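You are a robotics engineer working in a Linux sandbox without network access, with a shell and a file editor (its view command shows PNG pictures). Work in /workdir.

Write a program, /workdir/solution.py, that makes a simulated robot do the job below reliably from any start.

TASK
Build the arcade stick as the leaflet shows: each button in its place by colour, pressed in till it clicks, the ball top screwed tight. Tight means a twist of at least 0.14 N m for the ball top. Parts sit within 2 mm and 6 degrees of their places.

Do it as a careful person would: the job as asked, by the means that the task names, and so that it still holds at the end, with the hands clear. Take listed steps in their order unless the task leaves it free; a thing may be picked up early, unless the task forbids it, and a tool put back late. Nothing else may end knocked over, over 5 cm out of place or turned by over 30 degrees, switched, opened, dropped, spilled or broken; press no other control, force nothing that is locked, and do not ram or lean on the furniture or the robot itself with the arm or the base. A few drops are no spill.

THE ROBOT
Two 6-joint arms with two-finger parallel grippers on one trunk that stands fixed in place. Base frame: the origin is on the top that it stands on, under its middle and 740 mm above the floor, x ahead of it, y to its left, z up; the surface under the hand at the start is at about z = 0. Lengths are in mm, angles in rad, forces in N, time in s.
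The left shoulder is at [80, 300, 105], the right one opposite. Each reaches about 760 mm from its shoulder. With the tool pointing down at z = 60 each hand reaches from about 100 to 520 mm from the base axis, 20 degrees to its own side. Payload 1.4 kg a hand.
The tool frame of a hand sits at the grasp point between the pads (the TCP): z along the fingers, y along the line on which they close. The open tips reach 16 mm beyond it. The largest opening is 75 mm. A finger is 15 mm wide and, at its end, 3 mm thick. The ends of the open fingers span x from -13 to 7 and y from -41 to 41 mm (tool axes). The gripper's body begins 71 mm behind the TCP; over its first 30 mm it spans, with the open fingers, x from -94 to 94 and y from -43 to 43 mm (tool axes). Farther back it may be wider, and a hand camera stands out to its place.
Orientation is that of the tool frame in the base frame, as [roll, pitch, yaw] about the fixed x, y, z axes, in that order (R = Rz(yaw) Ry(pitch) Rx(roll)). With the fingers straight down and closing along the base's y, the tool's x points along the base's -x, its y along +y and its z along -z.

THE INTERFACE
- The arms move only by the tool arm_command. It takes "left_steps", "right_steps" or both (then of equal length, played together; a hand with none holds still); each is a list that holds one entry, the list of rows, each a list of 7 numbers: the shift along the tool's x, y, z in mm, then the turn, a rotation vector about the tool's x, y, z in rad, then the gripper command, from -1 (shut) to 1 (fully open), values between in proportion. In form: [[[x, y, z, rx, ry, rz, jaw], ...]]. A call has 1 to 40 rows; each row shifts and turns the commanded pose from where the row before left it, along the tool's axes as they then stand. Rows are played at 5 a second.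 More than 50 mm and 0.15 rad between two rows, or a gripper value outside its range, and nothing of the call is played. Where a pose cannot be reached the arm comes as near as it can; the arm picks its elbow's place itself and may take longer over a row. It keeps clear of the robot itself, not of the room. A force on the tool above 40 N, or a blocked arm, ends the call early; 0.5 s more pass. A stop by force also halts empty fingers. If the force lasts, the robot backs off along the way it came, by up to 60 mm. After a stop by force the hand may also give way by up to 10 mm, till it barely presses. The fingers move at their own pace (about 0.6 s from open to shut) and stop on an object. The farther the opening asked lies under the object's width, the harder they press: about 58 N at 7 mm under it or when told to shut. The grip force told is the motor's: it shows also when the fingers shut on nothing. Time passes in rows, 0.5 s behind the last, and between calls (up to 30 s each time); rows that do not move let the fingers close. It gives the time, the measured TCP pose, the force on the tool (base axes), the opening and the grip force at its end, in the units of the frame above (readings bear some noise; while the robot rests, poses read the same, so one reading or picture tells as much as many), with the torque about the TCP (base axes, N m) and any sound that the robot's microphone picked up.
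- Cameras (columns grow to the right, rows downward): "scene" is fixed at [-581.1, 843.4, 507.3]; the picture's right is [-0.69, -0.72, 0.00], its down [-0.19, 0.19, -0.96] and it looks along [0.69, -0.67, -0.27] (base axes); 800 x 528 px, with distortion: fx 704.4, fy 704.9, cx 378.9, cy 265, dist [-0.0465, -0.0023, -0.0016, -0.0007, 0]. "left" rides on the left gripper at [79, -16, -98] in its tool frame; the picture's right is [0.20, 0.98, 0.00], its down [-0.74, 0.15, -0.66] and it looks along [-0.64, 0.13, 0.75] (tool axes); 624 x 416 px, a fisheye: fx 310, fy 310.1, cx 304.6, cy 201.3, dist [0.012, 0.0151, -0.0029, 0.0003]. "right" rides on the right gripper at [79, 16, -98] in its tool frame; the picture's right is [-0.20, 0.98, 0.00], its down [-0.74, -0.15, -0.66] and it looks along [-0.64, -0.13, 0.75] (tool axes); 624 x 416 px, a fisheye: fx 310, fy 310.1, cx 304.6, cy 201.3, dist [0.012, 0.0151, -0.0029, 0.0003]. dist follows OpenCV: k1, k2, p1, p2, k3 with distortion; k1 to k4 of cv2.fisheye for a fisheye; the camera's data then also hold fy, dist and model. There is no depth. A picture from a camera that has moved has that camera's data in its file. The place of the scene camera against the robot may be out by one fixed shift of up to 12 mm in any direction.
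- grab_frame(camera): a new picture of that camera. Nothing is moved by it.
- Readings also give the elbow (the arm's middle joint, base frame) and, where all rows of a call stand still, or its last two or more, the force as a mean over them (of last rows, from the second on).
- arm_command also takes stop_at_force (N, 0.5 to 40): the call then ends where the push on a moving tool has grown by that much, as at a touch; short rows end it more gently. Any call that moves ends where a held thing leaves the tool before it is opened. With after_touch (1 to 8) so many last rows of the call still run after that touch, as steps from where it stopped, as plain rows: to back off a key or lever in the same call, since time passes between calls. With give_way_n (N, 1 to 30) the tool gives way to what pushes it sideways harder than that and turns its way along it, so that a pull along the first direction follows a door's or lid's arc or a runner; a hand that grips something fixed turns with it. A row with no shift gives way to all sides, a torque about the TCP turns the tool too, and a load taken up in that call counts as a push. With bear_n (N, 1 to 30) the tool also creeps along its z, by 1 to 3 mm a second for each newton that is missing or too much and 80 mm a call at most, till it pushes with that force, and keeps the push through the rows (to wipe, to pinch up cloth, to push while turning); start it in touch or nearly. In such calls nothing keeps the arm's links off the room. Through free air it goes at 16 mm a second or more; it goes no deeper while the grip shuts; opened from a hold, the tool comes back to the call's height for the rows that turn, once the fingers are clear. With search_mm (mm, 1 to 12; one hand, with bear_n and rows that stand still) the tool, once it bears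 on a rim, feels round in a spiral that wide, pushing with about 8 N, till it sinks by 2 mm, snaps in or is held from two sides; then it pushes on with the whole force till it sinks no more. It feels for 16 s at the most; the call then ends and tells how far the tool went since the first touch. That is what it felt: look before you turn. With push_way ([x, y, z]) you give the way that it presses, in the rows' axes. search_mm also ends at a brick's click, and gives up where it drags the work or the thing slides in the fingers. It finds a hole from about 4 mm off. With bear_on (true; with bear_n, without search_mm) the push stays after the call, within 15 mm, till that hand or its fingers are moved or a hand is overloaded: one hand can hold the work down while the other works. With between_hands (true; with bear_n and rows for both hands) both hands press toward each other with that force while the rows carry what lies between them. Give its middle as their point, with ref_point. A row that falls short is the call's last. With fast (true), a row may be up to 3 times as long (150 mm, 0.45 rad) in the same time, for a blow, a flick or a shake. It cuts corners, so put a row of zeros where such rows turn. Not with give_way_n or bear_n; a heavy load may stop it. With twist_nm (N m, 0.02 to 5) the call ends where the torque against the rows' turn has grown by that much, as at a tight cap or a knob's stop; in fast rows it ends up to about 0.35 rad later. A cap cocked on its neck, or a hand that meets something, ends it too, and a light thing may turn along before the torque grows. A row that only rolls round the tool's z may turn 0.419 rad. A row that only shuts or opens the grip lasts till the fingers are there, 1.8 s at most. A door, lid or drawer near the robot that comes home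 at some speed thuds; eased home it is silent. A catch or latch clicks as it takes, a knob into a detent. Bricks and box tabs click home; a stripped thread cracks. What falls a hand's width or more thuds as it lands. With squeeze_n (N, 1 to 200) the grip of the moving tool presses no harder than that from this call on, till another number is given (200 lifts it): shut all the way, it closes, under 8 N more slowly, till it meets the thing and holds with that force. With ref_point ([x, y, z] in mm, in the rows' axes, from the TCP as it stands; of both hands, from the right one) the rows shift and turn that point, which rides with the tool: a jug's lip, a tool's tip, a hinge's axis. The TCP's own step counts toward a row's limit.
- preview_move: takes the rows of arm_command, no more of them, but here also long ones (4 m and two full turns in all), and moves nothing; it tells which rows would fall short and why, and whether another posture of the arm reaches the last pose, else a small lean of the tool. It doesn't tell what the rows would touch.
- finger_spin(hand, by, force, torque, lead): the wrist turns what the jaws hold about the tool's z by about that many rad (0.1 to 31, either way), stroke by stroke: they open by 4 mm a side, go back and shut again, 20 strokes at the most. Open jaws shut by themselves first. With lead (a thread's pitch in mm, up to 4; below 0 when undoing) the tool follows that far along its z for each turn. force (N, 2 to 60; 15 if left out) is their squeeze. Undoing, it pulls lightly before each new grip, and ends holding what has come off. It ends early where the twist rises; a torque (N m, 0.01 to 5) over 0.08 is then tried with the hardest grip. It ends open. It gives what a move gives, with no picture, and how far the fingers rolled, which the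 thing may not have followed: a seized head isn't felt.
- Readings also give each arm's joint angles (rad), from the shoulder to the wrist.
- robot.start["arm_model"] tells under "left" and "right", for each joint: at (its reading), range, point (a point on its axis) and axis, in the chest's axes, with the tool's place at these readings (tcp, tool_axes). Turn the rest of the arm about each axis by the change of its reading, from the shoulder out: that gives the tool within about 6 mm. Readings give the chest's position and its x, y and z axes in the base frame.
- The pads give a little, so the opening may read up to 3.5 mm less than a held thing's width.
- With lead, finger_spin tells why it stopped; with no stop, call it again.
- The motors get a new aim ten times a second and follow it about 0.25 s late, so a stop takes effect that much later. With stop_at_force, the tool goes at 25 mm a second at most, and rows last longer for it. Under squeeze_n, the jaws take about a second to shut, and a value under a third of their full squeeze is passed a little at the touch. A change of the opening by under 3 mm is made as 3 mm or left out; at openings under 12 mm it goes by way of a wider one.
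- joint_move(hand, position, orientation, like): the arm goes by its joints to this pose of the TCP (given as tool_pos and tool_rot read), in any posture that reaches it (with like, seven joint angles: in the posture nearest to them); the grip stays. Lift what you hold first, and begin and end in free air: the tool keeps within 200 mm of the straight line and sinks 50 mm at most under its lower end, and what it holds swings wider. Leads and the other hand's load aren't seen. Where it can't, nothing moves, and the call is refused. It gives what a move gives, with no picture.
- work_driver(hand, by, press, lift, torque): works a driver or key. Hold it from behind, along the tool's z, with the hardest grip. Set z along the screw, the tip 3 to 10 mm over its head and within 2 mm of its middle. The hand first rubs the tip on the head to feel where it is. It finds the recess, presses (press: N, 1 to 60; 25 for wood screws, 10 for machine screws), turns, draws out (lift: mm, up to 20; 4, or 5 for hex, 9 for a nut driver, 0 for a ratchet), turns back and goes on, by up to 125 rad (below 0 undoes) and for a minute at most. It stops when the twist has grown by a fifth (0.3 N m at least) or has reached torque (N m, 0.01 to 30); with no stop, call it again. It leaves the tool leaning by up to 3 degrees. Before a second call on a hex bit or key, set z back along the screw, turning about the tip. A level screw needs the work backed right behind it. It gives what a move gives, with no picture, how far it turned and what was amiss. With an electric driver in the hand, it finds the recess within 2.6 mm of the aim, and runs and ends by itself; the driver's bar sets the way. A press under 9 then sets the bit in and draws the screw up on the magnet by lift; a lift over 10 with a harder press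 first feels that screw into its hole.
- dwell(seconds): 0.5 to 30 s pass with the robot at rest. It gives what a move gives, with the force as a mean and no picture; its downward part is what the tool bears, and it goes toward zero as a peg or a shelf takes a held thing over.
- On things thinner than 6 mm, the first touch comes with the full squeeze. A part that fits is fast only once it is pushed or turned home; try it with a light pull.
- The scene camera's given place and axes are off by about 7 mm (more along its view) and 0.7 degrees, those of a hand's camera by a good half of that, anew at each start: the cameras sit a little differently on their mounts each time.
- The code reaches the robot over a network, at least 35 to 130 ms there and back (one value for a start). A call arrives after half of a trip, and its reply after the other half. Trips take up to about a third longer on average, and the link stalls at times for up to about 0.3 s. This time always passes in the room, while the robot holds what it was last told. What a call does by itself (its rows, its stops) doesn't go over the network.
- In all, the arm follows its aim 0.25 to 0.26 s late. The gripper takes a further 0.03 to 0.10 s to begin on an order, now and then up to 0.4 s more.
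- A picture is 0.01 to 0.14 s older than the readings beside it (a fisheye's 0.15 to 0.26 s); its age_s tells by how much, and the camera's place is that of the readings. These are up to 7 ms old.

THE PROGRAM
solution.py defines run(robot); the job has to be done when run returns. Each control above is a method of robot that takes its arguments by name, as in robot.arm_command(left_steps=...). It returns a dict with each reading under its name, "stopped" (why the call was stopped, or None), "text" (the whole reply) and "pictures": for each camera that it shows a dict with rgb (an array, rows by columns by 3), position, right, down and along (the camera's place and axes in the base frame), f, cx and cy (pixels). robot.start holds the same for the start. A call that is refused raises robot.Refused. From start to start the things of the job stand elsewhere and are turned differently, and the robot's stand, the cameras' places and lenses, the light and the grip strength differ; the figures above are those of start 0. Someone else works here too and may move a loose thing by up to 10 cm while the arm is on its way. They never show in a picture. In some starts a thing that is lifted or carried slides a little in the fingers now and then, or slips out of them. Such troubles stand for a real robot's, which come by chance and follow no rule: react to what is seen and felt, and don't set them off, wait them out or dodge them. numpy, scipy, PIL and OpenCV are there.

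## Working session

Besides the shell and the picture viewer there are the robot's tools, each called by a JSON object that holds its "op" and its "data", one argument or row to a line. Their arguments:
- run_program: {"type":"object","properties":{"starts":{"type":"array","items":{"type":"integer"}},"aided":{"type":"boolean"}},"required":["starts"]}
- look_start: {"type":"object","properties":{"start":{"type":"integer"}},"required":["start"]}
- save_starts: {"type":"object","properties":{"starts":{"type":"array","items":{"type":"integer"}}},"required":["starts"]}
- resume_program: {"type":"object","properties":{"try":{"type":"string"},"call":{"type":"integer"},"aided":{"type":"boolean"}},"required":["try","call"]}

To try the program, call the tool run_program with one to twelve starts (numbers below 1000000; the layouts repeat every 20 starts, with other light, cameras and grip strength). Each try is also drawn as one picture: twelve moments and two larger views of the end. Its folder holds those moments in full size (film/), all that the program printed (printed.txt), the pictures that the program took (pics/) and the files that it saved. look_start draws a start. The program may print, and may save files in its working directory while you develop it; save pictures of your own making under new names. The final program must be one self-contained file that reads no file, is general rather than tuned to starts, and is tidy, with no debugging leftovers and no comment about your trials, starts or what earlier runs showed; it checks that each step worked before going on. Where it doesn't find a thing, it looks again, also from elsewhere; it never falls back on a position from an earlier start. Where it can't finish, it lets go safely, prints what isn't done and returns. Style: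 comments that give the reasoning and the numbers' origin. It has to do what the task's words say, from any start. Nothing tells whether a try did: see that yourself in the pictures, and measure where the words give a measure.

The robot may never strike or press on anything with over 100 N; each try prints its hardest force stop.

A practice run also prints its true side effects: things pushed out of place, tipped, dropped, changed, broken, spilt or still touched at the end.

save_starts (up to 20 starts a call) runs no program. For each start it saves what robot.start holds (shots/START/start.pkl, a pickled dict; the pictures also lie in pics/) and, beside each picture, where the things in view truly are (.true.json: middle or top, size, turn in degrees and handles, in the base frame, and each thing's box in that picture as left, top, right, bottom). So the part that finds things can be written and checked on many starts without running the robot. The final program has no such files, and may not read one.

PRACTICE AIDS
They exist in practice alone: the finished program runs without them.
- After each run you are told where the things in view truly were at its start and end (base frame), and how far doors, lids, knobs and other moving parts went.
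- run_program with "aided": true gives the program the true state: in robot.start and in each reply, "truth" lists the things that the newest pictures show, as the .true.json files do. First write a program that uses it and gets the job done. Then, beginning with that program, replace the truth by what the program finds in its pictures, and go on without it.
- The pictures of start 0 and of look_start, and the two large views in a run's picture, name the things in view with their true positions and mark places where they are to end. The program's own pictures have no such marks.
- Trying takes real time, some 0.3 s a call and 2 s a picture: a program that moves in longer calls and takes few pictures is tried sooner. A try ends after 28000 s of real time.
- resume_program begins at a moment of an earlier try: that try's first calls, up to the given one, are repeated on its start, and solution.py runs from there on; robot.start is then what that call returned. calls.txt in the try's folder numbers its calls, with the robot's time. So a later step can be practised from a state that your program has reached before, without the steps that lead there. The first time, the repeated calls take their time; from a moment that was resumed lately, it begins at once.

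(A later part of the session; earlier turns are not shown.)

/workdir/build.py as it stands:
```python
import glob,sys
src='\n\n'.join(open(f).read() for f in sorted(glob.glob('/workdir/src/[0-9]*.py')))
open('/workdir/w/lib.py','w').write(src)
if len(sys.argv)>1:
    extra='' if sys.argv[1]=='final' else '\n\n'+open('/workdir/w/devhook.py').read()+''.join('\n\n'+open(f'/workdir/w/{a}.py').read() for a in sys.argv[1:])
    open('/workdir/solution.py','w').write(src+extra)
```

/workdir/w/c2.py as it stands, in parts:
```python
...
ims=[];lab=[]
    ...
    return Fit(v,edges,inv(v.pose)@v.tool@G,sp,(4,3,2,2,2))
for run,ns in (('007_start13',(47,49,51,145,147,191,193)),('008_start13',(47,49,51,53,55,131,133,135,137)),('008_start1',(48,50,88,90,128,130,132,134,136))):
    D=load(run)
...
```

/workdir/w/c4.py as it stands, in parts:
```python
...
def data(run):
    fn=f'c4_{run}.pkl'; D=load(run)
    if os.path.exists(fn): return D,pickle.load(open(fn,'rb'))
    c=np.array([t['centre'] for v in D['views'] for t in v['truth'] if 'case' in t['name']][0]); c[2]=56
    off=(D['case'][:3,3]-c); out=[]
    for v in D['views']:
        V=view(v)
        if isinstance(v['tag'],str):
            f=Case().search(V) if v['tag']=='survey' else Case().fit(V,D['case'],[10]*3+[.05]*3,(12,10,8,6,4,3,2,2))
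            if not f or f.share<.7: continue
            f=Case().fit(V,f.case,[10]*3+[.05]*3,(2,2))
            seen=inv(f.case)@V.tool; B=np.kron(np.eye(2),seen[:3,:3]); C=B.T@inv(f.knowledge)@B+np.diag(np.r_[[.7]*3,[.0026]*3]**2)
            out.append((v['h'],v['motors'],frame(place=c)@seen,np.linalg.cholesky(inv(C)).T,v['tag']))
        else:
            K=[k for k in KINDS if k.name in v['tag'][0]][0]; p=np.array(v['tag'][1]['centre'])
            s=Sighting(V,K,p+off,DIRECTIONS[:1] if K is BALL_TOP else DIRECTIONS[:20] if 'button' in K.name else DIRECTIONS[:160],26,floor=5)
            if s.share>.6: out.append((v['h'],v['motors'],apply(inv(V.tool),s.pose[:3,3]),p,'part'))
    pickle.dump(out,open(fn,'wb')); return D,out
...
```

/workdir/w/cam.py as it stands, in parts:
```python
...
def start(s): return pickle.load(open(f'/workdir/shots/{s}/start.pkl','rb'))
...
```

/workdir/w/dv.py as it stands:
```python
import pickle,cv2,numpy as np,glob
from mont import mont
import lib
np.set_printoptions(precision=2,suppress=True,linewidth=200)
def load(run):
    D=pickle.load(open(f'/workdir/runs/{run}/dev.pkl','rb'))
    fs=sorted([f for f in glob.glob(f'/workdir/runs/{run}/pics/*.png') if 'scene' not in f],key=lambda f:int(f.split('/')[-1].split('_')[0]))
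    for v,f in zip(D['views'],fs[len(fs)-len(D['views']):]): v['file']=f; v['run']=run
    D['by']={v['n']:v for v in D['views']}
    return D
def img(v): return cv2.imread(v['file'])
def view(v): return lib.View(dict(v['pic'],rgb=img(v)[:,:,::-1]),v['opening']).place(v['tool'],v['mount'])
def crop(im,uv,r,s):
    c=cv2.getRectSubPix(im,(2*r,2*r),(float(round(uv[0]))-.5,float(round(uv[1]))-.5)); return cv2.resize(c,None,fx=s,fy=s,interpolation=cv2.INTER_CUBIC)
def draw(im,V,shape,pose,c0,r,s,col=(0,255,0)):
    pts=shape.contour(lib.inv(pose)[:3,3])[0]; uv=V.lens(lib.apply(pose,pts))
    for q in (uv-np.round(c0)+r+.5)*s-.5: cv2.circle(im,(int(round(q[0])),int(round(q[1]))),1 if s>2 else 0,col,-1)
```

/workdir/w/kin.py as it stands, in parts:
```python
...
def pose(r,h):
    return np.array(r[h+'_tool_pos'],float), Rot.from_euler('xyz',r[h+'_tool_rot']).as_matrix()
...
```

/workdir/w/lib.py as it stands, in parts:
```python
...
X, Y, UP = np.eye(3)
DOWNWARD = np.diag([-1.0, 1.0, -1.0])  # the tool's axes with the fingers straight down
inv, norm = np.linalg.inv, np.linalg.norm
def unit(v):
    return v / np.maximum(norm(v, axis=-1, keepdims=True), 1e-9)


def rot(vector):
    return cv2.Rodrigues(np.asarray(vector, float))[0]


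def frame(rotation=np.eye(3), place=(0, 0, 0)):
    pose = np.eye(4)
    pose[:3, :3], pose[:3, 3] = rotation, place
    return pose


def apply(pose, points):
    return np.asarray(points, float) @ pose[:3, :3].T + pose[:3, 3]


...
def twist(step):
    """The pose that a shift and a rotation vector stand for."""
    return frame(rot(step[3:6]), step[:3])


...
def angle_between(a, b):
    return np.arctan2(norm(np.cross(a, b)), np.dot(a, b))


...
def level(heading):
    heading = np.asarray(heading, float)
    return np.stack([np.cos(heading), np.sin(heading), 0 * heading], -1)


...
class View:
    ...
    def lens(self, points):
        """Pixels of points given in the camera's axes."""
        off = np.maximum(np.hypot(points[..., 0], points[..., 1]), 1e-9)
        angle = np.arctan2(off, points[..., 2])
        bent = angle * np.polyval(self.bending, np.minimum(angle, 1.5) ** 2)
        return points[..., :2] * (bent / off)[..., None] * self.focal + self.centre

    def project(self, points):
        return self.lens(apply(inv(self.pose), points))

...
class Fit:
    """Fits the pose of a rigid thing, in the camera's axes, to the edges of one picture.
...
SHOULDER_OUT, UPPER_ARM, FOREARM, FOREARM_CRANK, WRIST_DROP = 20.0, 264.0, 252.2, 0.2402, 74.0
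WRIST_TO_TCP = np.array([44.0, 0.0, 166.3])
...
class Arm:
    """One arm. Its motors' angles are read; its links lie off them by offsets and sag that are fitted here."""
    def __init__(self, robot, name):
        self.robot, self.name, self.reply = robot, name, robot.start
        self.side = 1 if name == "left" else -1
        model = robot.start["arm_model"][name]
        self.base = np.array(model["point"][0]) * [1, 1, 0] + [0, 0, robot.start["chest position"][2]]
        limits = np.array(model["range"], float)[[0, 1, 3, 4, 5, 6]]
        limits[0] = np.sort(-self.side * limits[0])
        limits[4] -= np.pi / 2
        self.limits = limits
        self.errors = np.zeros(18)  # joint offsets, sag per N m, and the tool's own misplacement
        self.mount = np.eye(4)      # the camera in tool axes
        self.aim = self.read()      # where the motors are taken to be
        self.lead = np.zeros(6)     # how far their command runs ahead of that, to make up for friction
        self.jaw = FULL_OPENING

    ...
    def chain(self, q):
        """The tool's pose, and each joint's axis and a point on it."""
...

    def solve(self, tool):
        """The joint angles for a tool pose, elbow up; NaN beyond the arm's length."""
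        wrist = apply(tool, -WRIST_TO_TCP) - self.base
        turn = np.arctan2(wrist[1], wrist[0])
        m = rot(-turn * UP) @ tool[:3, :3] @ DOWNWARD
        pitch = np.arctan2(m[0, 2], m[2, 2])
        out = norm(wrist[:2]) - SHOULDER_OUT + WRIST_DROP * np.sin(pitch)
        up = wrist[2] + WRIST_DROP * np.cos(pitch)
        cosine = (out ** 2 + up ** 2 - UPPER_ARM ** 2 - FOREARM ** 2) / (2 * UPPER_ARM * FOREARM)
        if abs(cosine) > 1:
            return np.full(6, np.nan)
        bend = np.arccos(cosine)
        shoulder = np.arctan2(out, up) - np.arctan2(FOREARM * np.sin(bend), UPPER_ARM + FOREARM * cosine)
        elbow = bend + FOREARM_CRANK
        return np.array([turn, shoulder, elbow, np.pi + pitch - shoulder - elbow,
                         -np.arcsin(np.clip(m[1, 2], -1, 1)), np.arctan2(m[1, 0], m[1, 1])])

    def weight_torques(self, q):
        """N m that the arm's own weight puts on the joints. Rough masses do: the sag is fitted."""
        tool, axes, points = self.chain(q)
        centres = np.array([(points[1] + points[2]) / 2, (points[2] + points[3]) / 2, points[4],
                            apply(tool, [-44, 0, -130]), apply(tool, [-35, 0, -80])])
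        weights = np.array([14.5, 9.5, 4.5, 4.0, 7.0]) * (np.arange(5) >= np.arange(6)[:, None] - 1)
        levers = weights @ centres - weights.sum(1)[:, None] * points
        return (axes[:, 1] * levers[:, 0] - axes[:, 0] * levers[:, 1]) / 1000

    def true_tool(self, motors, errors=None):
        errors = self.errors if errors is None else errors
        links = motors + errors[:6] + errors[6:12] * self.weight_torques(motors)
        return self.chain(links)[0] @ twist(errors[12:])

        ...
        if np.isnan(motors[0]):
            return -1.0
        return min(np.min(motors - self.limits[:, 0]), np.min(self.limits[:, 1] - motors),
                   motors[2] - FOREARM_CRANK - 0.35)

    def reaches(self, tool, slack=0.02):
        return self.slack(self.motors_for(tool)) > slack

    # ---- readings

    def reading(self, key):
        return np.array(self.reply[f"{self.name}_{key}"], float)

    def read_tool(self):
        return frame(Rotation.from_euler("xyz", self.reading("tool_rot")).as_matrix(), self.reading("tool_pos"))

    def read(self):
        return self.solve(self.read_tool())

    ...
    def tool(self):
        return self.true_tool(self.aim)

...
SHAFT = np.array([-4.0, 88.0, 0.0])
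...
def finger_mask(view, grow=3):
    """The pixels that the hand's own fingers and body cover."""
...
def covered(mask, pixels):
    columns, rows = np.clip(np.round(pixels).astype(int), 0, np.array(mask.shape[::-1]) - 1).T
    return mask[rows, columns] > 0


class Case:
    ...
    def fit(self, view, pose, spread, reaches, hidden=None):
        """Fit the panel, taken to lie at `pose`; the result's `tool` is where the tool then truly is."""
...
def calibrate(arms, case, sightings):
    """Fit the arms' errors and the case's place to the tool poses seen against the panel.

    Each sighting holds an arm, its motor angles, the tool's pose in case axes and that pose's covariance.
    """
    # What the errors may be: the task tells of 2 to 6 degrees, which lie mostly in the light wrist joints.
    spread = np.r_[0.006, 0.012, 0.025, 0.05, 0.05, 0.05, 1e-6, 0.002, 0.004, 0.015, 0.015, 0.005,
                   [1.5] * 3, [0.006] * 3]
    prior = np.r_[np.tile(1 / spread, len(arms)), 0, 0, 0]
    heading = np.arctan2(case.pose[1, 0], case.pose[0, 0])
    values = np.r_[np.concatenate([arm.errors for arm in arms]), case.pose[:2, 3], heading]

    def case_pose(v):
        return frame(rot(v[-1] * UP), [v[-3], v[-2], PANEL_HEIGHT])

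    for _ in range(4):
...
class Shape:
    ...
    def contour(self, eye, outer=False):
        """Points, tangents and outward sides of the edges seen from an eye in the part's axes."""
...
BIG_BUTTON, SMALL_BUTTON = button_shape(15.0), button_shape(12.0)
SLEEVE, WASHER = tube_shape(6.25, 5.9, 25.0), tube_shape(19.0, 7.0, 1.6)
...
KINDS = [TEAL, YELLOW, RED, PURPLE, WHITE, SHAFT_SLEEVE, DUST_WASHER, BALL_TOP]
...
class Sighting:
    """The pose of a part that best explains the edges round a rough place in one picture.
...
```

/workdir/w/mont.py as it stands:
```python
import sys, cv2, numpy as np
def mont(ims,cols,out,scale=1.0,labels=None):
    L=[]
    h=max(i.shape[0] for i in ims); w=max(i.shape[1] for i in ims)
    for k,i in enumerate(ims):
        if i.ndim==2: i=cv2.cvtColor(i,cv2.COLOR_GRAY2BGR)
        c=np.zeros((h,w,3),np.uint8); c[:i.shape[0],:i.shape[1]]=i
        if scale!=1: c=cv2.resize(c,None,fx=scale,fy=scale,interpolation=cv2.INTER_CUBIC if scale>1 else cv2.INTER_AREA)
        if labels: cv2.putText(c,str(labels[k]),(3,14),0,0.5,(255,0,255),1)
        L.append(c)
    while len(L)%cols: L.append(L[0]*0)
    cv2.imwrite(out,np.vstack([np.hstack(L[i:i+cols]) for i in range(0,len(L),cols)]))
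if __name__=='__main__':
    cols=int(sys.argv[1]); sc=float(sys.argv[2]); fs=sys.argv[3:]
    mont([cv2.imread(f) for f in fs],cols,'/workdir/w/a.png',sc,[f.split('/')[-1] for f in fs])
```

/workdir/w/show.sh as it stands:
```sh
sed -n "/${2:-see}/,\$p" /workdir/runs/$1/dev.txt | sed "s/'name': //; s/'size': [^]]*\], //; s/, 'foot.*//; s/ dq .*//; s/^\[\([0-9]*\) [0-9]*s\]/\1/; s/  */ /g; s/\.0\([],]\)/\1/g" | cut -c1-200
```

View /workdir/w/a.png

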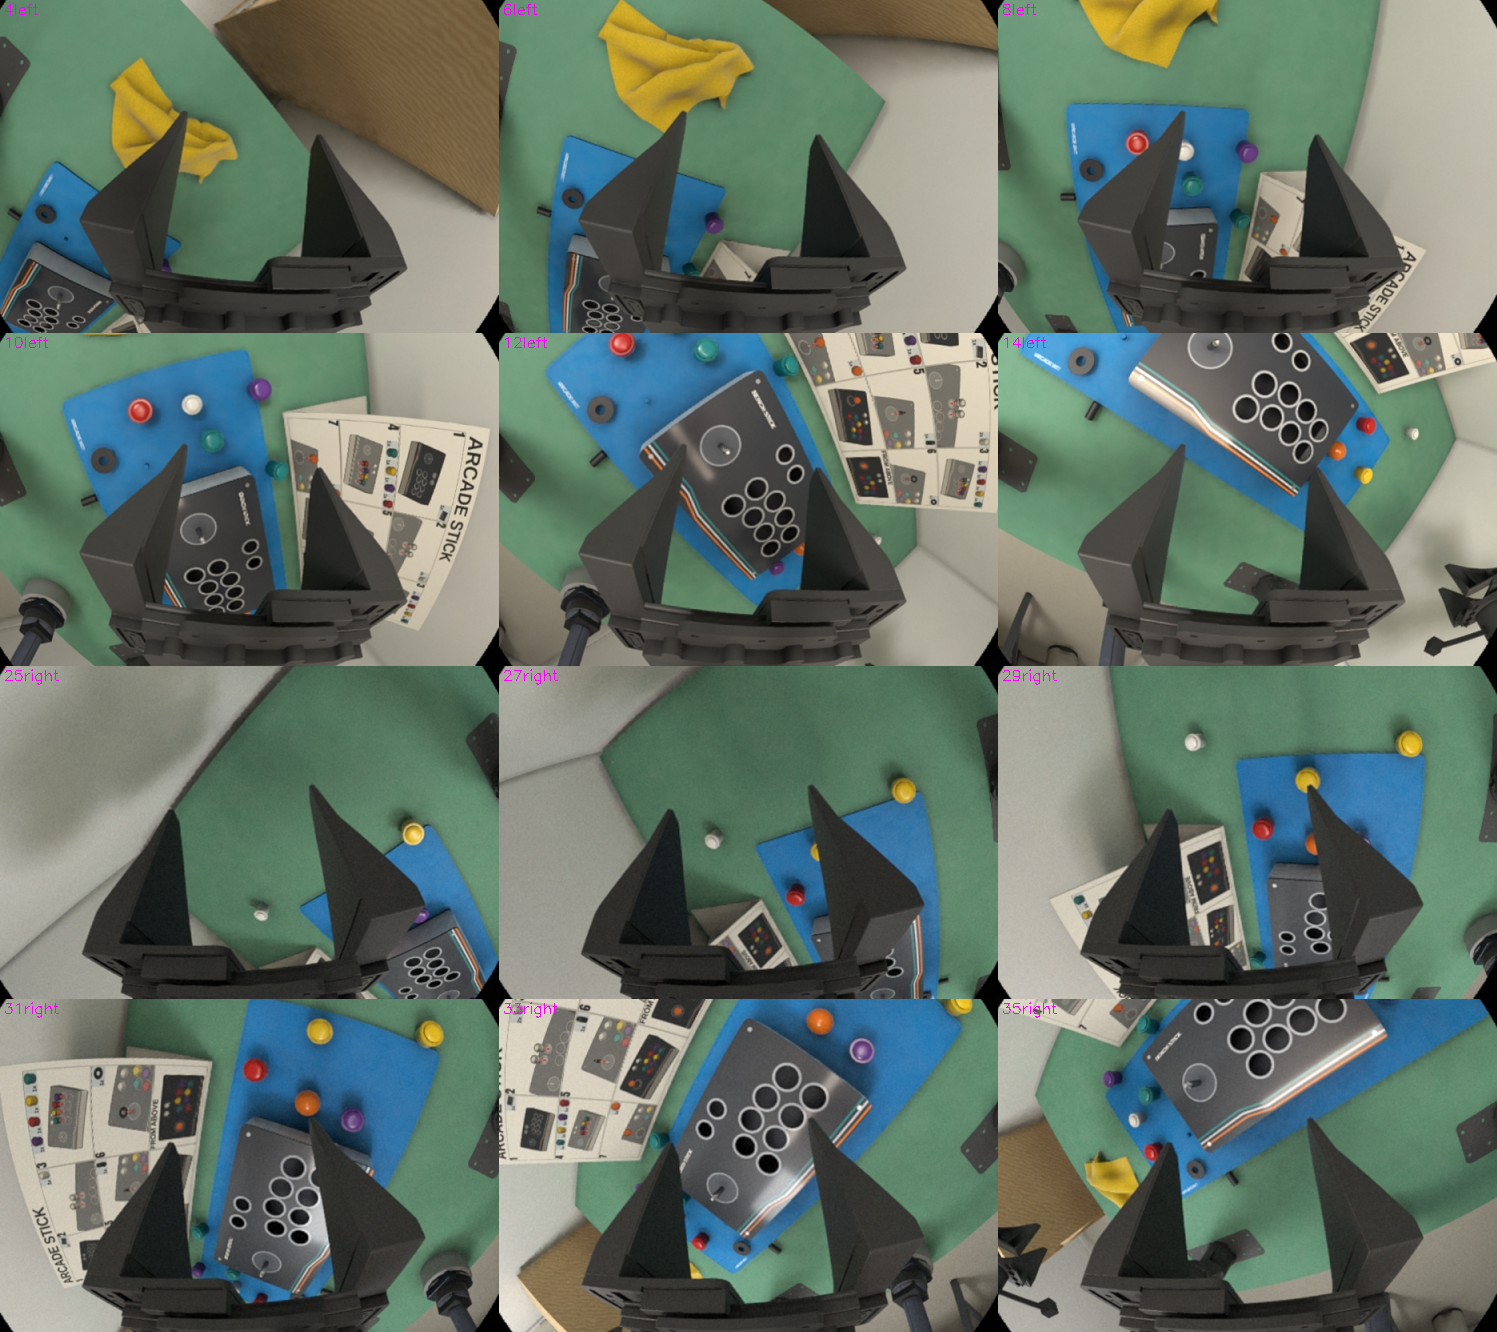

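```bash
cd /workdir && sh w/show.sh 009_start1 OFFSET | sed "s/'ball top', //; s/'centre'//" | head -56 | cut -c1-150; echo; sh w/show.sh 009_start2 OFFSET | sed "s/'ball top', //; s/'centre'//" | head -48 | cut -c1-150; grep -h "meet" runs/006*/dev.txt | cut -c1-420 | head -3
```

```text
66 OFFSET (0, 0) {: [349, 77, 110], 'yaw': -43, 'tilt': 1
67 in [349.18 83.15 101.88] cmd [344.04 74.48 95.93] F [0.7 1.8 2.1] M [-0.01 0. 0. ]
68 {: [355, 87, 102], 'yaw': -42, 'tilt': 1
71 OFFSET (1, 0) {: [350, 79, 109], 'yaw': -42, 'tilt': 4
72 in [349.34 84.16 100.89] cmd [344.65 75.28 95.93] F [0.7 2.4 1.9] M [ 0. -0.01 0. ]
73 {: [355, 88, 101], 'yaw': -42, 'tilt': 1
76 OFFSET (-1, 0) {: [347, 76, 108], 'yaw': -42, 'tilt': 5
77 in [341.74 72.38 104.97] cmd [343.43 73.69 95.93] F [-3.8 -4.3 16.1] M [ 0.06 -0.17 -0.02]
78 {: [347, 75, 106], 'yaw': -42, 'tilt': 5
81 OFFSET (2, 0) {: [350, 78, 109], 'yaw': -42, 'tilt': 6
82 in [350.58 83.31 102.61] cmd [345.25 76.07 95.93] F [0.5 0.1 2.4] M [-0.03 -0.01 0.06]
83 {: [357, 86, 102], 'yaw': -42, 'tilt': 3
86 OFFSET (-2, 0) {: [347, 76, 111], 'yaw': -42, 'tilt': 6
87 in [342.23 72.26 105.07] cmd [342.83 72.89 95.93] F [-4.5 -4.1 16.7] M [ 0.11 -0.12 -0.01]
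88 {: [347, 75, 106], 'yaw': -43, 'tilt': 6
91 OFFSET (0, 1.5) {: [348, 79, 108], 'yaw': -42, 'tilt': 6
92 in [347.85 85.27 102.58] cmd [342.85 75.39 95.94] F [-1.3 -1.6 1.4] M [-0.01 -0.01 -0.01]
93 {: [354, 88, 102], 'yaw': -43, 'tilt': 4
96 OFFSET (0, -1.5) {: [350, 78, 111], 'yaw': -42, 'tilt': 6
97 in [351.18 81.76 103.11] cmd [345.23 73.57 95.93] F [0.3 0.5 4.9] M [-0.03 0. 0. ]
98 {: [357, 85, 103], 'yaw': -42, 'tilt': 3
101 OFFSET (0, 0) {: [348, 77, 109], 'yaw': -42, 'tilt': 7
102 in [341.82 72.98 104.87] cmd [344.04 74.48 95.93] F [-3. -4.7 16.9] M [ 0.09 -0.15 -0.02]
103 {: [347, 76, 106], 'yaw': -43, 'tilt': 6
105 turn [341.79 73.19 106.38] cmd [342.27 72.95 101.88] F [-2.6 -4. 5.5] M [ 0.07 -0.03 -0.02]
106 {: [347, 76, 106], 'yaw': -24, 'tilt': 6
107 turn [342.56 73.3 106.38] cmd [342.69 73.07 101.88] F [-3. -3.4 4.5] M [ 0.11 -0.04 -0.06]
108 {: [346, 76, 106], 'yaw': -4, 'tilt': 6
109 turn [340.52 74.06 106.75] cmd [341.83 72.98 101.88] F [-1.2 -2.2 6.4] M [ 0.06 -0.04 0.03]
110 {: [347, 76, 106], 'yaw': -43, 'tilt': 6
111 turn [341.39 75.53 106.83] cmd [341.12 73.46 101.88] F [-1.8 -4.1 5.3] M [ 0.04 -0.11 0.06]
112 {: [347, 75, 106], 'yaw': -82, 'tilt': 5
116 turn 0 [342.55 76.19 103.5 ] cmd [341.12 73.46 101.88] F [-0.9 -1.7 -0.1] M [-0.14 0.01 0.08]
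117 {: [346, 74, 105], 'yaw': -161, 'tilt': 0
121 turn 1 [342.37 75.51 103.73] cmd [341.12 73.46 101.73] F [-0.8 -1.7 2. ] M [-0.2 -0.06 0.04]
122 {: [346, 74, 104], 'yaw': 120, 'tilt': 0
126 turn 2 [341.99 75.91 103.09] cmd [341.12 73.46 101.58] F [0.5 1.8 5.8] M [-0.15 0.02 0.07]
127 {: [346, 74, 104], 'yaw': 41, 'tilt': 0
131 turn 3 [342.78 76.09 102.96] cmd [341.12 73.46 101.43] F [-1.4 -2.1 -0.2] M [-0.11 -0.04 0.04]
132 {: [346, 74, 104], 'yaw': -38, 'tilt': 0
136 turn 4 [343.4 75.33 104.09] cmd [341.12 73.46 101.28] F [-1.9 -2.3 1.9] M [-0.03 -0.09 0.09]
137 {: [346, 74, 104], 'yaw': -117, 'tilt': 0
141 turn 5 [342.1 75.09 102.89] cmd [341.12 73.46 101.13] F [-0.5 0.4 1.3] M [-0.16 0.03 0.07]
142 {: [346, 74, 104], 'yaw': 164, 'tilt': 0
146 turn 6 [341.64 74.99 101.64] cmd [341.12 73.46 100.98] F [-2.8 -3. 0.3] M [0.07 0.01 0.08]
147 {: [346, 74, 103], 'yaw': 85, 'tilt': 0
151 turn 7 [342.64 74.88 101.03] cmd [341.12 73.46 100.83] F [-2.6 -3.3 0.5] M [ 0.01 -0.04 0.09]
152 {: [346, 74, 103], 'yaw': 6, 'tilt': 0
156 turn 8 [342.83 75.1 102.36] cmd [341.12 73.46 100.68] F [-1.6 -1.2 2.4] M [-0.12 -0.03 0.06]
157 {: [347, 74, 103], 'yaw': -73, 'tilt': 0
161 turn 9 [342.82 74.8 102.07] cmd [341.12 73.46 100.53] F [-1.9 -2. 1.7] M [-0.25 -0.01 0.06]
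162 {: [347, 74, 103], 'yaw': -152, 'tilt': 0
166 turn 10 [342.25 74.89 102.12] cmd [341.12 73.46 100.38] F [-2.9 0.1 7. ] M [0.02 0.03 0.05]
167 {: [347, 75, 102], 'yaw': 129, 'tilt': 0
171 turn 11 [343.02 74.98 102.14] cmd [341.12 73.46 100.23] F [-0.4 1.3 7.9] M [-0.03 0.01 0.06]
172 {: [347, 74, 102], 'yaw': 50, 'tilt': 0

67 OFFSET (0, 0) {: [346, 73, 115], 'yaw': -43, 'tilt': 1
68 in [348.44 74.22 106.69] cmd [349. 73.48 104.74] F [0. 0.1 0.8] M [0.02 0.03 0.02]
69 {: [346, 74, 106], 'yaw': -43, 'tilt': 1
72 OFFSET (1, 0) {: [345, 75, 114], 'yaw': -43, 'tilt': 1
73 in [350.36 74.93 108.39] cmd [349.61 74.27 104.74] F [0. 1.8 5.3] M [-0.08 0.02 0. ]
74 {: [347, 75, 108], 'yaw': -43, 'tilt': 1
77 OFFSET (-1, 0) {: [344, 74, 114], 'yaw': -42, 'tilt': 1
78 in [349.17 73.53 106.88] cmd [348.39 72.69 104.74] F [1.5 1.5 0.4] M [-0.03 0.03 -0.01]
79 {: [346, 74, 106], 'yaw': -43, 'tilt': 1
82 OFFSET (2, 0) {: [346, 75, 113], 'yaw': -43, 'tilt': 1
83 in [351.65 76.16 108.16] cmd [350.23 75.06 104.74] F [-2. -2.4 1.8] M [-0.03 0.04 -0.01]
84 {: [348, 77, 108], 'yaw': -43, 'tilt': 1
87 OFFSET (-2, 0) {: [344, 73, 115], 'yaw': -42, 'tilt': 1
88 in [349.15 73.38 107.06] cmd [347.77 71.9 104.74] F [0.3 0.8 0.2] M [ 0.03 -0.03 0.03]
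89 {: [346, 74, 106], 'yaw': -43, 'tilt': 1
92 OFFSET (0, 1.5) {: [345, 75, 114], 'yaw': -43, 'tilt': 1
93 in [348.14 74.19 108.63] cmd [347.82 74.4 104.74] F [0. 1.5 5.1] M [ 0.01 -0.03 -0.02]
94 {: [345, 75, 108], 'yaw': -43, 'tilt': 1
97 OFFSET (0, -1.5) {: [347, 73, 116], 'yaw': -43, 'tilt': 1
98 in [351.04 71.81 108.01] cmd [350.19 72.56 104.74] F [-0.3 0.4 5.8] M [0.01 0.02 0.03]
99 {: [347, 72, 108], 'yaw': -43, 'tilt': 1
102 OFFSET (0, 0) {: [345, 73, 114], 'yaw': -42, 'tilt': 1
103 in [349.67 73.63 106.08] cmd [349. 73.48 104.74] F [ 0.7 1. -0.8] M [-0.14 -0.12 -0.01]
104 {: [346, 74, 105], 'yaw': -42, 'tilt': 0
106 turn [351.79 75.44 105.38] cmd [351.74 72.62 103.13] F [-2.9 -0.3 -2.6] M [-0.04 -0.09 -0.92]
107 {: [346, 74, 105], 'yaw': -39, 'tilt': 0
108 turn [353.86 78.12 105.76] cmd [354. 72.31 103.13] F [-2.9 1.4 -4.2] M [-0.04 -0.06 -0.73]
109 {: [346, 74, 105], 'yaw': -39, 'tilt': 0
110 turn [351.62 79.4 106.03] cmd [349.72 73.68 103.13] F [2.8 2.5 2.4] M [-0.06 0.09 0.06]
111 {: [346, 74, 105], 'yaw': -75, 'tilt': 0
112 turn [351.08 79.69 106.26] cmd [347.33 77.49 103.13] F [3.2 1.3 3. ] M [-0.06 0. 0.06]
113 {: [346, 74, 105], 'yaw': -116, 'tilt': 0
117 turn 0 [346.98 78.24 106.92] cmd [347.33 77.49 103.13] F [-0.7 -2. 1.7] M [-0.01 0.08 0.03]
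118 {: [346, 74, 104], 'yaw': 164, 'tilt': 0
122 turn 1 [348.29 77.26 106.9 ] cmd [347.33 77.49 102.98] F [-3.2 -3.5 1.3] M [-0.15 -0.09 0.05]
123 {: [346, 74, 104], 'yaw': 85, 'tilt': 0
127 turn 2 [348.68 77.96 107.73] cmd [347.33 77.49 102.83] F [-3.3 -3.4 3.5] M [-0.01 -0.07 0. ]
128 {: [346, 74, 104], 'yaw': 6, 'tilt': 0
132 turn 3 [347.57 77.56 106.5 ] cmd [347.33 77.49 102.68] F [-1.8 -2.7 2.8] M [-0.11 -0.07 0.03]
133 {: [346, 74, 104], 'yaw': -73, 'tilt': 0
137 turn 4 [347.8 77.66 106.18] cmd [347.33 77.49 102.53] F [-2.5 -3.6 0.5] M [-0.04 -0.05 0.02]
138 {: [346, 74, 104], 'yaw': -152, 'tilt': 0
142 turn 5 [347.46 78.97 106.48] cmd [347.33 77.49 102.38] F [-1.9 -4.3 1.8] M [ 0.06 -0.03 0.03]
143 {: [346, 74, 103], 'yaw': 128, 'tilt': 0
147 turn 6 [347.28 77.44 105.51] cmd [347.33 77.49 102.23] F [-2.9 -4.6 2.8] M [ 0.1 -0.05 0.07]
148 {: [346, 74, 103], 'yaw': 49, 'tilt': 0
152 turn 7 [346.88 78.06 104.36] cmd [347.33 77.49 102.08] F [-2.4 -3.4 -0.3] M [-0.03 -0.05 0.06]
153 {: [346, 74, 103], 'yaw': -30, 'tilt': 0
[107 114s]    > arm_command {} [241.1, -315.1, 72.2] F [-0.2, -0.2, 0.1] M [0.0, 0.02, 0.02] w 74.9 0.2 ["right hand out of reach, approached as far as the arm can: row 5 (row 5: the arm would meet the robot's body; short by 3.0 mm and 0.017 rad)"] 
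```

```bash
cd /workdir && python3 - <<'E'
import re
s=open('src/30_arm.py').read()
a=s.index('    def solve(self, tool):'); b=s.index('    def weight_torques')
s=s[:a]+'''    def solve(self, tools):
        """The joint angles for tool poses, elbow up; the elbow is stretched for those too far away."""
        axes = tools[..., :3, :3]
        x, y, z = np.moveaxis(tools[..., :3, 3] - axes @ WRIST_TO_TCP - self.base, -1, 0)
        turn = np.arctan2(y, x)
        m = np.stack([level(turn), level(turn + np.pi / 2), 0 * level(turn) + UP], -2) @ axes @ DOWNWARD
        pitch = np.arctan2(m[..., 0, 2], m[..., 2, 2])
        out, up = np.hypot(x, y) - SHOULDER_OUT + WRIST_DROP * np.sin(pitch), z + WRIST_DROP * np.cos(pitch)
        cosine = (out ** 2 + up ** 2 - UPPER_ARM ** 2 - FOREARM ** 2) / (2 * UPPER_ARM * FOREARM)
        bend = np.arccos(np.clip(cosine, -1, 1))
        shoulder = np.arctan2(out, up) - np.arctan2(FOREARM * np.sin(bend), UPPER_ARM + FOREARM * np.cos(bend))
        elbow = bend + FOREARM_CRANK
        return np.stack([turn, shoulder, elbow, np.pi + pitch - shoulder - elbow,
                         -np.arcsin(np.clip(m[..., 1, 2], -1, 1)), np.arctan2(m[..., 1, 0], m[..., 1, 1])], -1)

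'''+s[b:]
a=s.index('    def true_tool'); b=s.index('    # ---- readings')
s=s[:a]+'''    def stand(self, errors):
        """The move that takes the whole arm from where it should stand to where it does."""
        return frame(place=self.base) @ twist(errors[12:]) @ frame(place=-self.base)

    def true_tool(self, motors, errors=None):
        errors = self.errors if errors is None else errors
        links = motors + errors[:6] + errors[6:12] * self.weight_torques(motors)
        return self.stand(errors) @ self.chain(links)[0]

    def motors_for(self, tool):
        links = self.solve(inv(self.stand(self.errors)) @ tool)
        motors = links - self.errors[:6]
        return motors - self.errors[6:12] * self.weight_torques(motors)

    def slack(self, motors):
        """How far the nearest joint is from its limit."""
        return np.minimum(motors - self.limits[:, 0], self.limits[:, 1] - motors).min(-1)

    def room(self, tools):
        """The slack at many tool poses at once, the sag left out."""
        return self.slack(self.solve(inv(self.stand(self.errors)) @ tools) - self.errors[:6])

'''+s[b:]
s=s.replace('''        limits[4] -= np.pi / 2
''','''        limits[2, 0] = FOREARM_CRANK + 0.35  # the elbow keeps off its stretched posture
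        limits[4] -= np.pi / 2
''').replace("# joint offsets, sag per N m, and the tool's own misplacement","# joint offsets, sag per N m, and the shift and tilt of the arm's foot")
open('src/30_arm.py','w').write(s)
s=open('src/40_case.py').read()
s=s.replace('''    spread = np.r_[0.006, 0.012, 0.025, 0.05, 0.05, 0.05, 1e-6, 0.002, 0.004, 0.015, 0.015, 0.005,
                   [1.5] * 3, [0.006] * 3]''','''    spread = np.r_[0.012, 0.015, 0.025, 0.05, 0.05, 0.05, 1e-6, 0.001, 0.003, 0.005, 0.015, 0.005,
                   8, 5, 3, 0.008, 0.015, 1e-6]''')
open('src/40_case.py','w').write(s)
E
python3 build.py && cd w && cat > d2.py <<'E'
from dv import *
from lib import *
import types,cam
a=Arm(types.SimpleNamespace(start=cam.start(0)),'right'); print(a.limits.T)
camp=np.array([79,16,-98.])
for cx,cy in((300,-64),(350,-14),(300,36),(350,36),(300,86),(350,86)):
    p=np.array([cx-4,cy+88,112.]); b=np.arctan2(p[1]+300,p[0]-60)
    for psis in ((0,),(0,.2,-.2,.4,-.4),(0,.2,-.2,.4,-.4,.6,-.6)):
        best=[]
        for phi in np.arange(-.6,.9,.1):
            for psi in psis:
                R0=rot(-phi*Y)@rot(psi*X)@DOWNWARD
                T=np.array([frame(rot((b+h)*UP)@R0,p) for h in np.radians(np.arange(0,360,10))])
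                ok=a.room(T)>0.05
                w=np.all([np.roll(ok,k) for k in range(-3,4)],0)
                if w.any(): best.append((round(np.degrees(angle_between(R0@camp,UP))),round(phi,1),psi,int(ok.sum()*10)))
        print(cx,cy,round(norm(p[:2]-a.base[:2])),min(best),end=' | ')
    print()
E
python3 d2.py
```

```text
[[-2.58 -1.54  0.59 -1.54 -1.54 -2.06]
 [ 3.02  2.06  3.05  1.54  1.54  2.06]]
300 -64 401 (39, np.float64(-0.0), 0, 160) | 300 -64 401 (19, np.float64(-0.4), 0.4, 70) | 300 -64 401 (19, np.float64(-0.4), 0.4, 70) | 
350 -14 471 (56, np.float64(0.3), 0, 130) | 350 -14 471 (30, np.float64(-0.2), 0.4, 70) | 350 -14 471 (26, np.float64(-0.4), 0.6, 70) | 
300 36 485 (62, np.float64(0.4), 0, 130) | 300 36 485 (35, np.float64(-0.1), 0.4, 70) | 300 36 485 (26, np.float64(-0.4), 0.6, 70) | 
350 36 511 (68, np.float64(0.5), 0, 90) | 350 36 511 (46, np.float64(0.1), 0.4, 70) | 350 36 511 (35, np.float64(-0.2), 0.6, 70) | 
300 86 530 (68, np.float64(0.5), 0, 70) | 300 86 530 (52, np.float64(0.2), 0.4, 70) | 300 86 530 (45, np.float64(-0.0), 0.6, 70) | 
350 86 554 (73, np.float64(0.6), 0, 70) | 350 86 554 (63, np.float64(0.4), 0.4, 70) | 350 86 554 (50, np.float64(0.1), 0.6, 70) | 
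```

```bash
cd /workdir/w && cat > d3.py <<'E'
from dv import *
from lib import *
def in_hand(v,K,held,sp):
    S=K.shape; m=finger_mask(v,2)
    def edges(P):
        p,t,f=S.contour(inv(P)[:3,3],True); px=v.lens(apply(P,p)); u=~covered(m,px)
        return p[u],t[u],f[u],differing
    z=held[:3,2]; x=unit(np.cross(Y,z)); G=frame(np.c_[x,np.cross(z,x),z],held[:3,3]*[1,0,1])
    f=Fit(v,edges,inv(v.pose)@v.tool@G,sp,(8,6,5,4,3,2,2,2)); return inv(v.tool)@v.pose@f.pose
for run in ('007_start1','007_start13','008_start1','008_start13','009_start1','009_start2'):
    D=load(run); VV=D['views']
    tags=[]
    for v in VV:
        if v['tag'] not in tags+['survey','calib','shaft']: tags.append(v['tag'])
    for tag in tags:
        K=[k for k in KINDS if k.name==tag][0]
        P=[v for v in VV if v['tag']==tag and v['where'][-1]=='pick']; A=[v for v in VV if v['tag']==tag and v['where'][-1]=='aim_at']
        if len(P)<3 or not A: continue
        V=view(P[-2]); g={BIG_BUTTON:10.3,SMALL_BUTTON:10.3,SLEEVE:6}.get(K.shape,0)
        s=Sighting(V,K,apply(V.tool,[-2.5,0,5])-g*UP,[UP],10); h=inv(V.tool)@s.pose; out=[]
        for v in A:
            W=view(v); f=Case().fit(W,D['case'],[6]*3+[.03]*3,(10,8,6,4,3,2,2))
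            c=np.array([t['centre'] for t in v['truth'] if 'case' in t['name']][0]); c[2]=56
            L=[np.array(t['centre'])-c for t in v['truth'] if K.name in t['name'] and t['centre'][2]>70]
            if not L: continue
            T=inv(f.case)@W.tool; ax=unit(np.r_[-T[:2,0],0]); B=np.array([ax,np.cross(UP,ax),UP])
            h0=h.copy(); h0[1,3]=0
            out.append([B@((T@x)[:3,3]-L[0]) for x in (h0,in_hand(W,K,h,[3,1,3,.01,.01,.01]),in_hand(W,K,h,[.15,1,3,.01,.01,.01]))])
        if out: print(run,tag,round(s.score),round(np.degrees(angle_between(s.pose[:3,2],UP)),1),h[:3,3].round(1),len(out),*np.mean(out,0).round(1))
E
python3 d3.py
```

```text
007_start1 white button 78 1.2 [ 1.1 -0.6 18. ] 4 [-4.1 -0.2  1.7] [-2.6 -0.4  2. ] [-4.1 -0.9  3.1]
007_start13 white button 80 0.9 [ 1.8 -0.1 21.1] 5 [-3.7 -0.3 -1. ] [-9.  -1.4  5.5] [-3.7 -0.8 -0.9]
007_start13 yellow button 74 0.7 [ 0.6  0.9 20.5] 3 [-2.9  0.1 -0.9] [-7.5  1.6  5.3] [-2.8  0.4  0.8]
007_start13 purple button 56 0.1 [ 0.9  0.7 19.6] 5 [-3.7  0.1  0.4] [-5.7  1.   3.1] [-3.7  0.7  1.3]
008_start1 shaft sleeve 41 2.5 [ 2.8 -0.9  9.4] 2 [ 2.5  0.2 -3.7] [ 1.5  0.5 -0.6] [ 2.5  0.6 -1.4]
008_start1 dust washer 66 1.3 [-1.2 -0.3  9.5] 2 [ 0.7 -0.   0.5] [-0.4 -0.1  0.8] [ 0.6  0.1 -0.1]
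008_start1 ball top 70 4.1 [-2.   0.3  8.7] 5 [-2.9 -0.1 -1. ] [ 0.6 -0.2 -1.6] [-2.8  0.6 -0.4]
008_start13 yellow button 69 1.4 [-0.8 -0.9 19.9] 4 [-1.8 -0.1  0.1] [-4.8  0.8  3.9] [-1.8 -0.1  1.9]
008_start13 white button 66 1.0 [ 1.4  0.6 20.3] 3 [-3.  -0.1  1.1] [-11.3   1.2   6. ] [-3.   0.2  2.2]
009_start1 ball top 25 4.7 [-3.1  1.2  3.3] 5 [-1.5  0.2 -0.6] [-0.4  0.2 -0.8] [-1.6  0.5 -0.1]
009_start2 ball top 26 1.4 [-3.9  1.3  2.6] 5 [-1.4 -0.1 -0.2] [ 0.7 -0.2 -1.4] [-1.4  0.1 -0.1]
```

```bash
cd /workdir && sh w/show.sh 008_start1 aim | sed "s/'centre'//; s/ M \[.*//; s/'yaw': [-0-9]*, //" | head -56 | cut -c1-170; cd w; cat > d4.py <<'E'
from dv import *
from lib import *
D=load('008_start1'); ims=[];lab=[]
s=apply(D['case'],SHAFT+20*UP)
for v in D['views']:
    if v['tag'] in('shaft','shaft sleeve','dust washer') and v['where'][-1]!='pick' and (v['h']=='left'):
        V=view(v); ims.append(crop(img(v),V.project(s),75,2)); lab.append(v['n'])
R=[v for v in D['views'] if v['h']=='right' and v['tag'] in('shaft','shaft sleeve','dust washer')]
for v in (R[0],[v for v in R if v['tag']=='shaft sleeve'][-1],R[-1]): V=view(v); ims.append(crop(img(v),V.project(s),50,3)); lab.append(v['n'])
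v=[v for v in D['views'] if v['h']=='left' and v['tag']=='dust washer' and v['where'][-1]=='pick'][0]; V=view(v); ims.append(crop(img(v),V.project(apply(D['case'],[-105,220,-45])),75,2)); lab.append(v['n'])
mont(ims,5,'a.png',1,lab)
E
python3 d4.py
```

```text
48 aim 680 0.9226594301221167 [ 3.37 -0.22 7.09] [ 0.32 0.34 -0.1 ] part [ 1.05 -0.51 24.3 ] [-0.01 -0. 1. ] {'shaft sleeve', : [342, 76, 120], 'tilt': 1
50 held 20 0.74 [-0.73 0. 12.73] [-0.27 1.11 11.68] [-0.3 0. -0.96] [-0.3 -0. -0.95]
50 aim 652 0.8980716253443526 [ 0.07 -0.39 -0.74] [-0.15 0.01 0.05] part [ 0.45 0.1 15.81] [0. 0. 1.] {'shaft sleeve', : [341, 77, 112], 'tilt': 1
52 in -1 [343.2 77. 115.31] cmd [344.69 77.3 114.47] F [ 0.3 0.3 -0.1]
53 {'shaft sleeve', : [340, 77, 111], 'tilt': 1
54 in 3 [343.95 76.44 111.09] cmd [344.69 77.3 110.47] F [0.5 0.4 0.4]
55 {'shaft sleeve', : [341, 77, 107], 'tilt': 1
56 in 7 [344.31 76.78 108.09] cmd [344.69 77.3 106.47] F [1.2 0.1 3.1]
57 {'shaft sleeve', : [341, 76, 104], 'tilt': 1
58 in 11 [343.89 76.69 106.98] cmd [344.69 77.3 102.47] F [-0.6 0.1 13.8]
59 {'shaft sleeve', : [341, 76, 103], 'tilt': 1
60 in 15 [343.77 76.61 106.17] cmd [344.69 77.3 98.47] F [-1.6 1.3 20.4]
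61 {'shaft sleeve', : [341, 76, 103], 'tilt': 0
62 wiggled [344.54 77.51 106.19] cmd [344.7 77.32 98.46] F [-1.5 0.1 18. ]
64 {'shaft sleeve', : [341, 76, 103], 'tilt': 1
65 in 19 [346.53 76.3 96.25] cmd [344.69 77.3 94.47] F [ 0.3 -0.2 3.3]
66 {'shaft sleeve', : [343, 76, 94], 'tilt': 20
67 in 23 [346.61 76.32 94.95] cmd [344.69 77.3 90.47] F [1. 0.5 9.9]
68 {'shaft sleeve', : [343, 76, 93], 'tilt': 19
69 in 28 [347.57 75.87 91.72] cmd [344.69 77.3 85.47] F [-0.4 0.3 11.1]
70 {'shaft sleeve', : [344, 76, 91], 'tilt': 14
75 {'shaft sleeve', : [346, 74, 69], 'tilt': 0
78 see dust washer 83.79999999999998 0.930379746835443 [245.11 209.15 11.74] [0. 0. 1.] err [ 0.49 3.58 -0.63] [ 5.18 14.4 -6.29 -5.28 5.84 -16.47]
80 see dust washer 86.8 0.9493670886075949 [245.93 209.45 10.8 ] [0. 0. 1.] err [-0.24 -0.69 -0.98] [ -2.31 12.49 -4.71 -4.54 7.54 -14.33]
81 down [240.66 209.24 21.51] cmd [241.3 209.24 21.08] F [ 0.7 -0.8 10.4]
82 {'dust washer', : [245, 206, 12], 'tilt': 0
83 shut 37.1 16.3 [241.03 210.03 21.6 ] cmd [241.3 209.24 21.08] F [-0.3 0. 8.8]
84 {'dust washer', : [245, 207, 12], 'tilt': 0
88 held 48 0.89 [-2.5 0. 11. ] [-1.8 0.18 11.29] [-0.2 0. -0.98] [-0.2 0. -0.98]
88 aim 638 0.9219653179190751 [1.53 0.53 4.77] [-0.07 0.45 0.01] part [ 0.14 -0.8 9.81] [-0.01 0.01 1. ] {'dust washer', : [345, 74, 102], 'tilt': 0
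90 held 47 0.87 [-2.5 0. 11. ] [-1.7 0.22 11.1 ] [-0.2 0. -0.98] [-0.2 0. -0.98]
90 aim 628 0.9088277858176556 [-0.24 -0.23 -0.59] [-0.1 -0.12 0.02] part [0.03 0.25 4.17] [0. 0. 1.] {'dust washer', : [345, 75, 96], 'tilt': 1
92 in -1 [343.91 78.06 101.8 ] cmd [344.14 77.55 101.72] F [1. 0.1 0.9]
93 {'dust washer', : [345, 75, 94], 'tilt': 1
94 in 3 [343.87 77.3 98.29] cmd [344.14 77.55 97.72] F [-0.6 0. 0.5]
95 {'dust washer', : [345, 74, 91], 'tilt': 1
96 in 7 [344.03 76.95 93.68] cmd [344.14 77.55 93.72] F [0.1 0.3 1.1]
97 {'dust washer', : [345, 74, 86], 'tilt': 1
98 in 11 [344.19 76.88 90.48] cmd [344.14 77.55 89.72] F [-0.6 0. 0.1]
99 {'dust washer', : [345, 74, 83], 'tilt': 1
100 in 15 [344.64 77.8 88.49] cmd [344.14 77.55 85.72] F [ 1.5 -0.4 8.7]
101 {'dust washer', : [346, 74, 81], 'tilt': 5
102 wiggled [344.99 78.11 86.02] cmd [344.14 77.57 85.71] F [ 1.4 -0.9 1.9]
104 {'dust washer', : [346, 74, 78], 'tilt': 19
105 in 19 [344.66 77.84 82.42] cmd [344.14 77.55 81.72] F [ 0.1 -0.8 1.1]
106 {'dust washer', : [346, 74, 75], 'tilt': 19
107 in 23 [344.99 78.78 78.33] cmd [344.14 77.55 77.72] F [-0.6 -0.3 0.6]
108 {'dust washer', : [346, 74, 71], 'tilt': 18
113 {'dust washer', : [346, 74, 57], 'tilt': 0
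118 see ball top 68.00000000000001 0.991304347826087 [ 368.69 -207.77 21.38] [0. 0. 1.] err [-1.79 -3.74 0.81] [ 2.62 6.96 6.14 -16.04 7.18 -6.95]
120 see ball top 69.0 1.0 [ 368.92 -208.07 21.67] [0. 0. 1.] err [-0.07 -0.07 -0.24] [ 5.91 7.61 6.92 -16.95 1.49 -11.97]
121 down [ 365.84 -210.69 25.75] cmd [ 366.02 -211.64 24.85] F [2. 0.4 0. ]
122 {'ball top', : [370, -204, 21], 'tilt': 0
123 shut 33.6 28.3 [ 366.23 -210.49 24.95] cmd [ 366.02 -211.64 24.85] F [-0.4 -0.1 0.4]
124 {'ball top', : [370, -204, 21], 'tilt': 1
128 held 73 0.81 [-2.5 0. 5. ] [-2.81 0.54 8.14] [-0.48 -0. -0.88] [-0.48 -0. -0.88]
```

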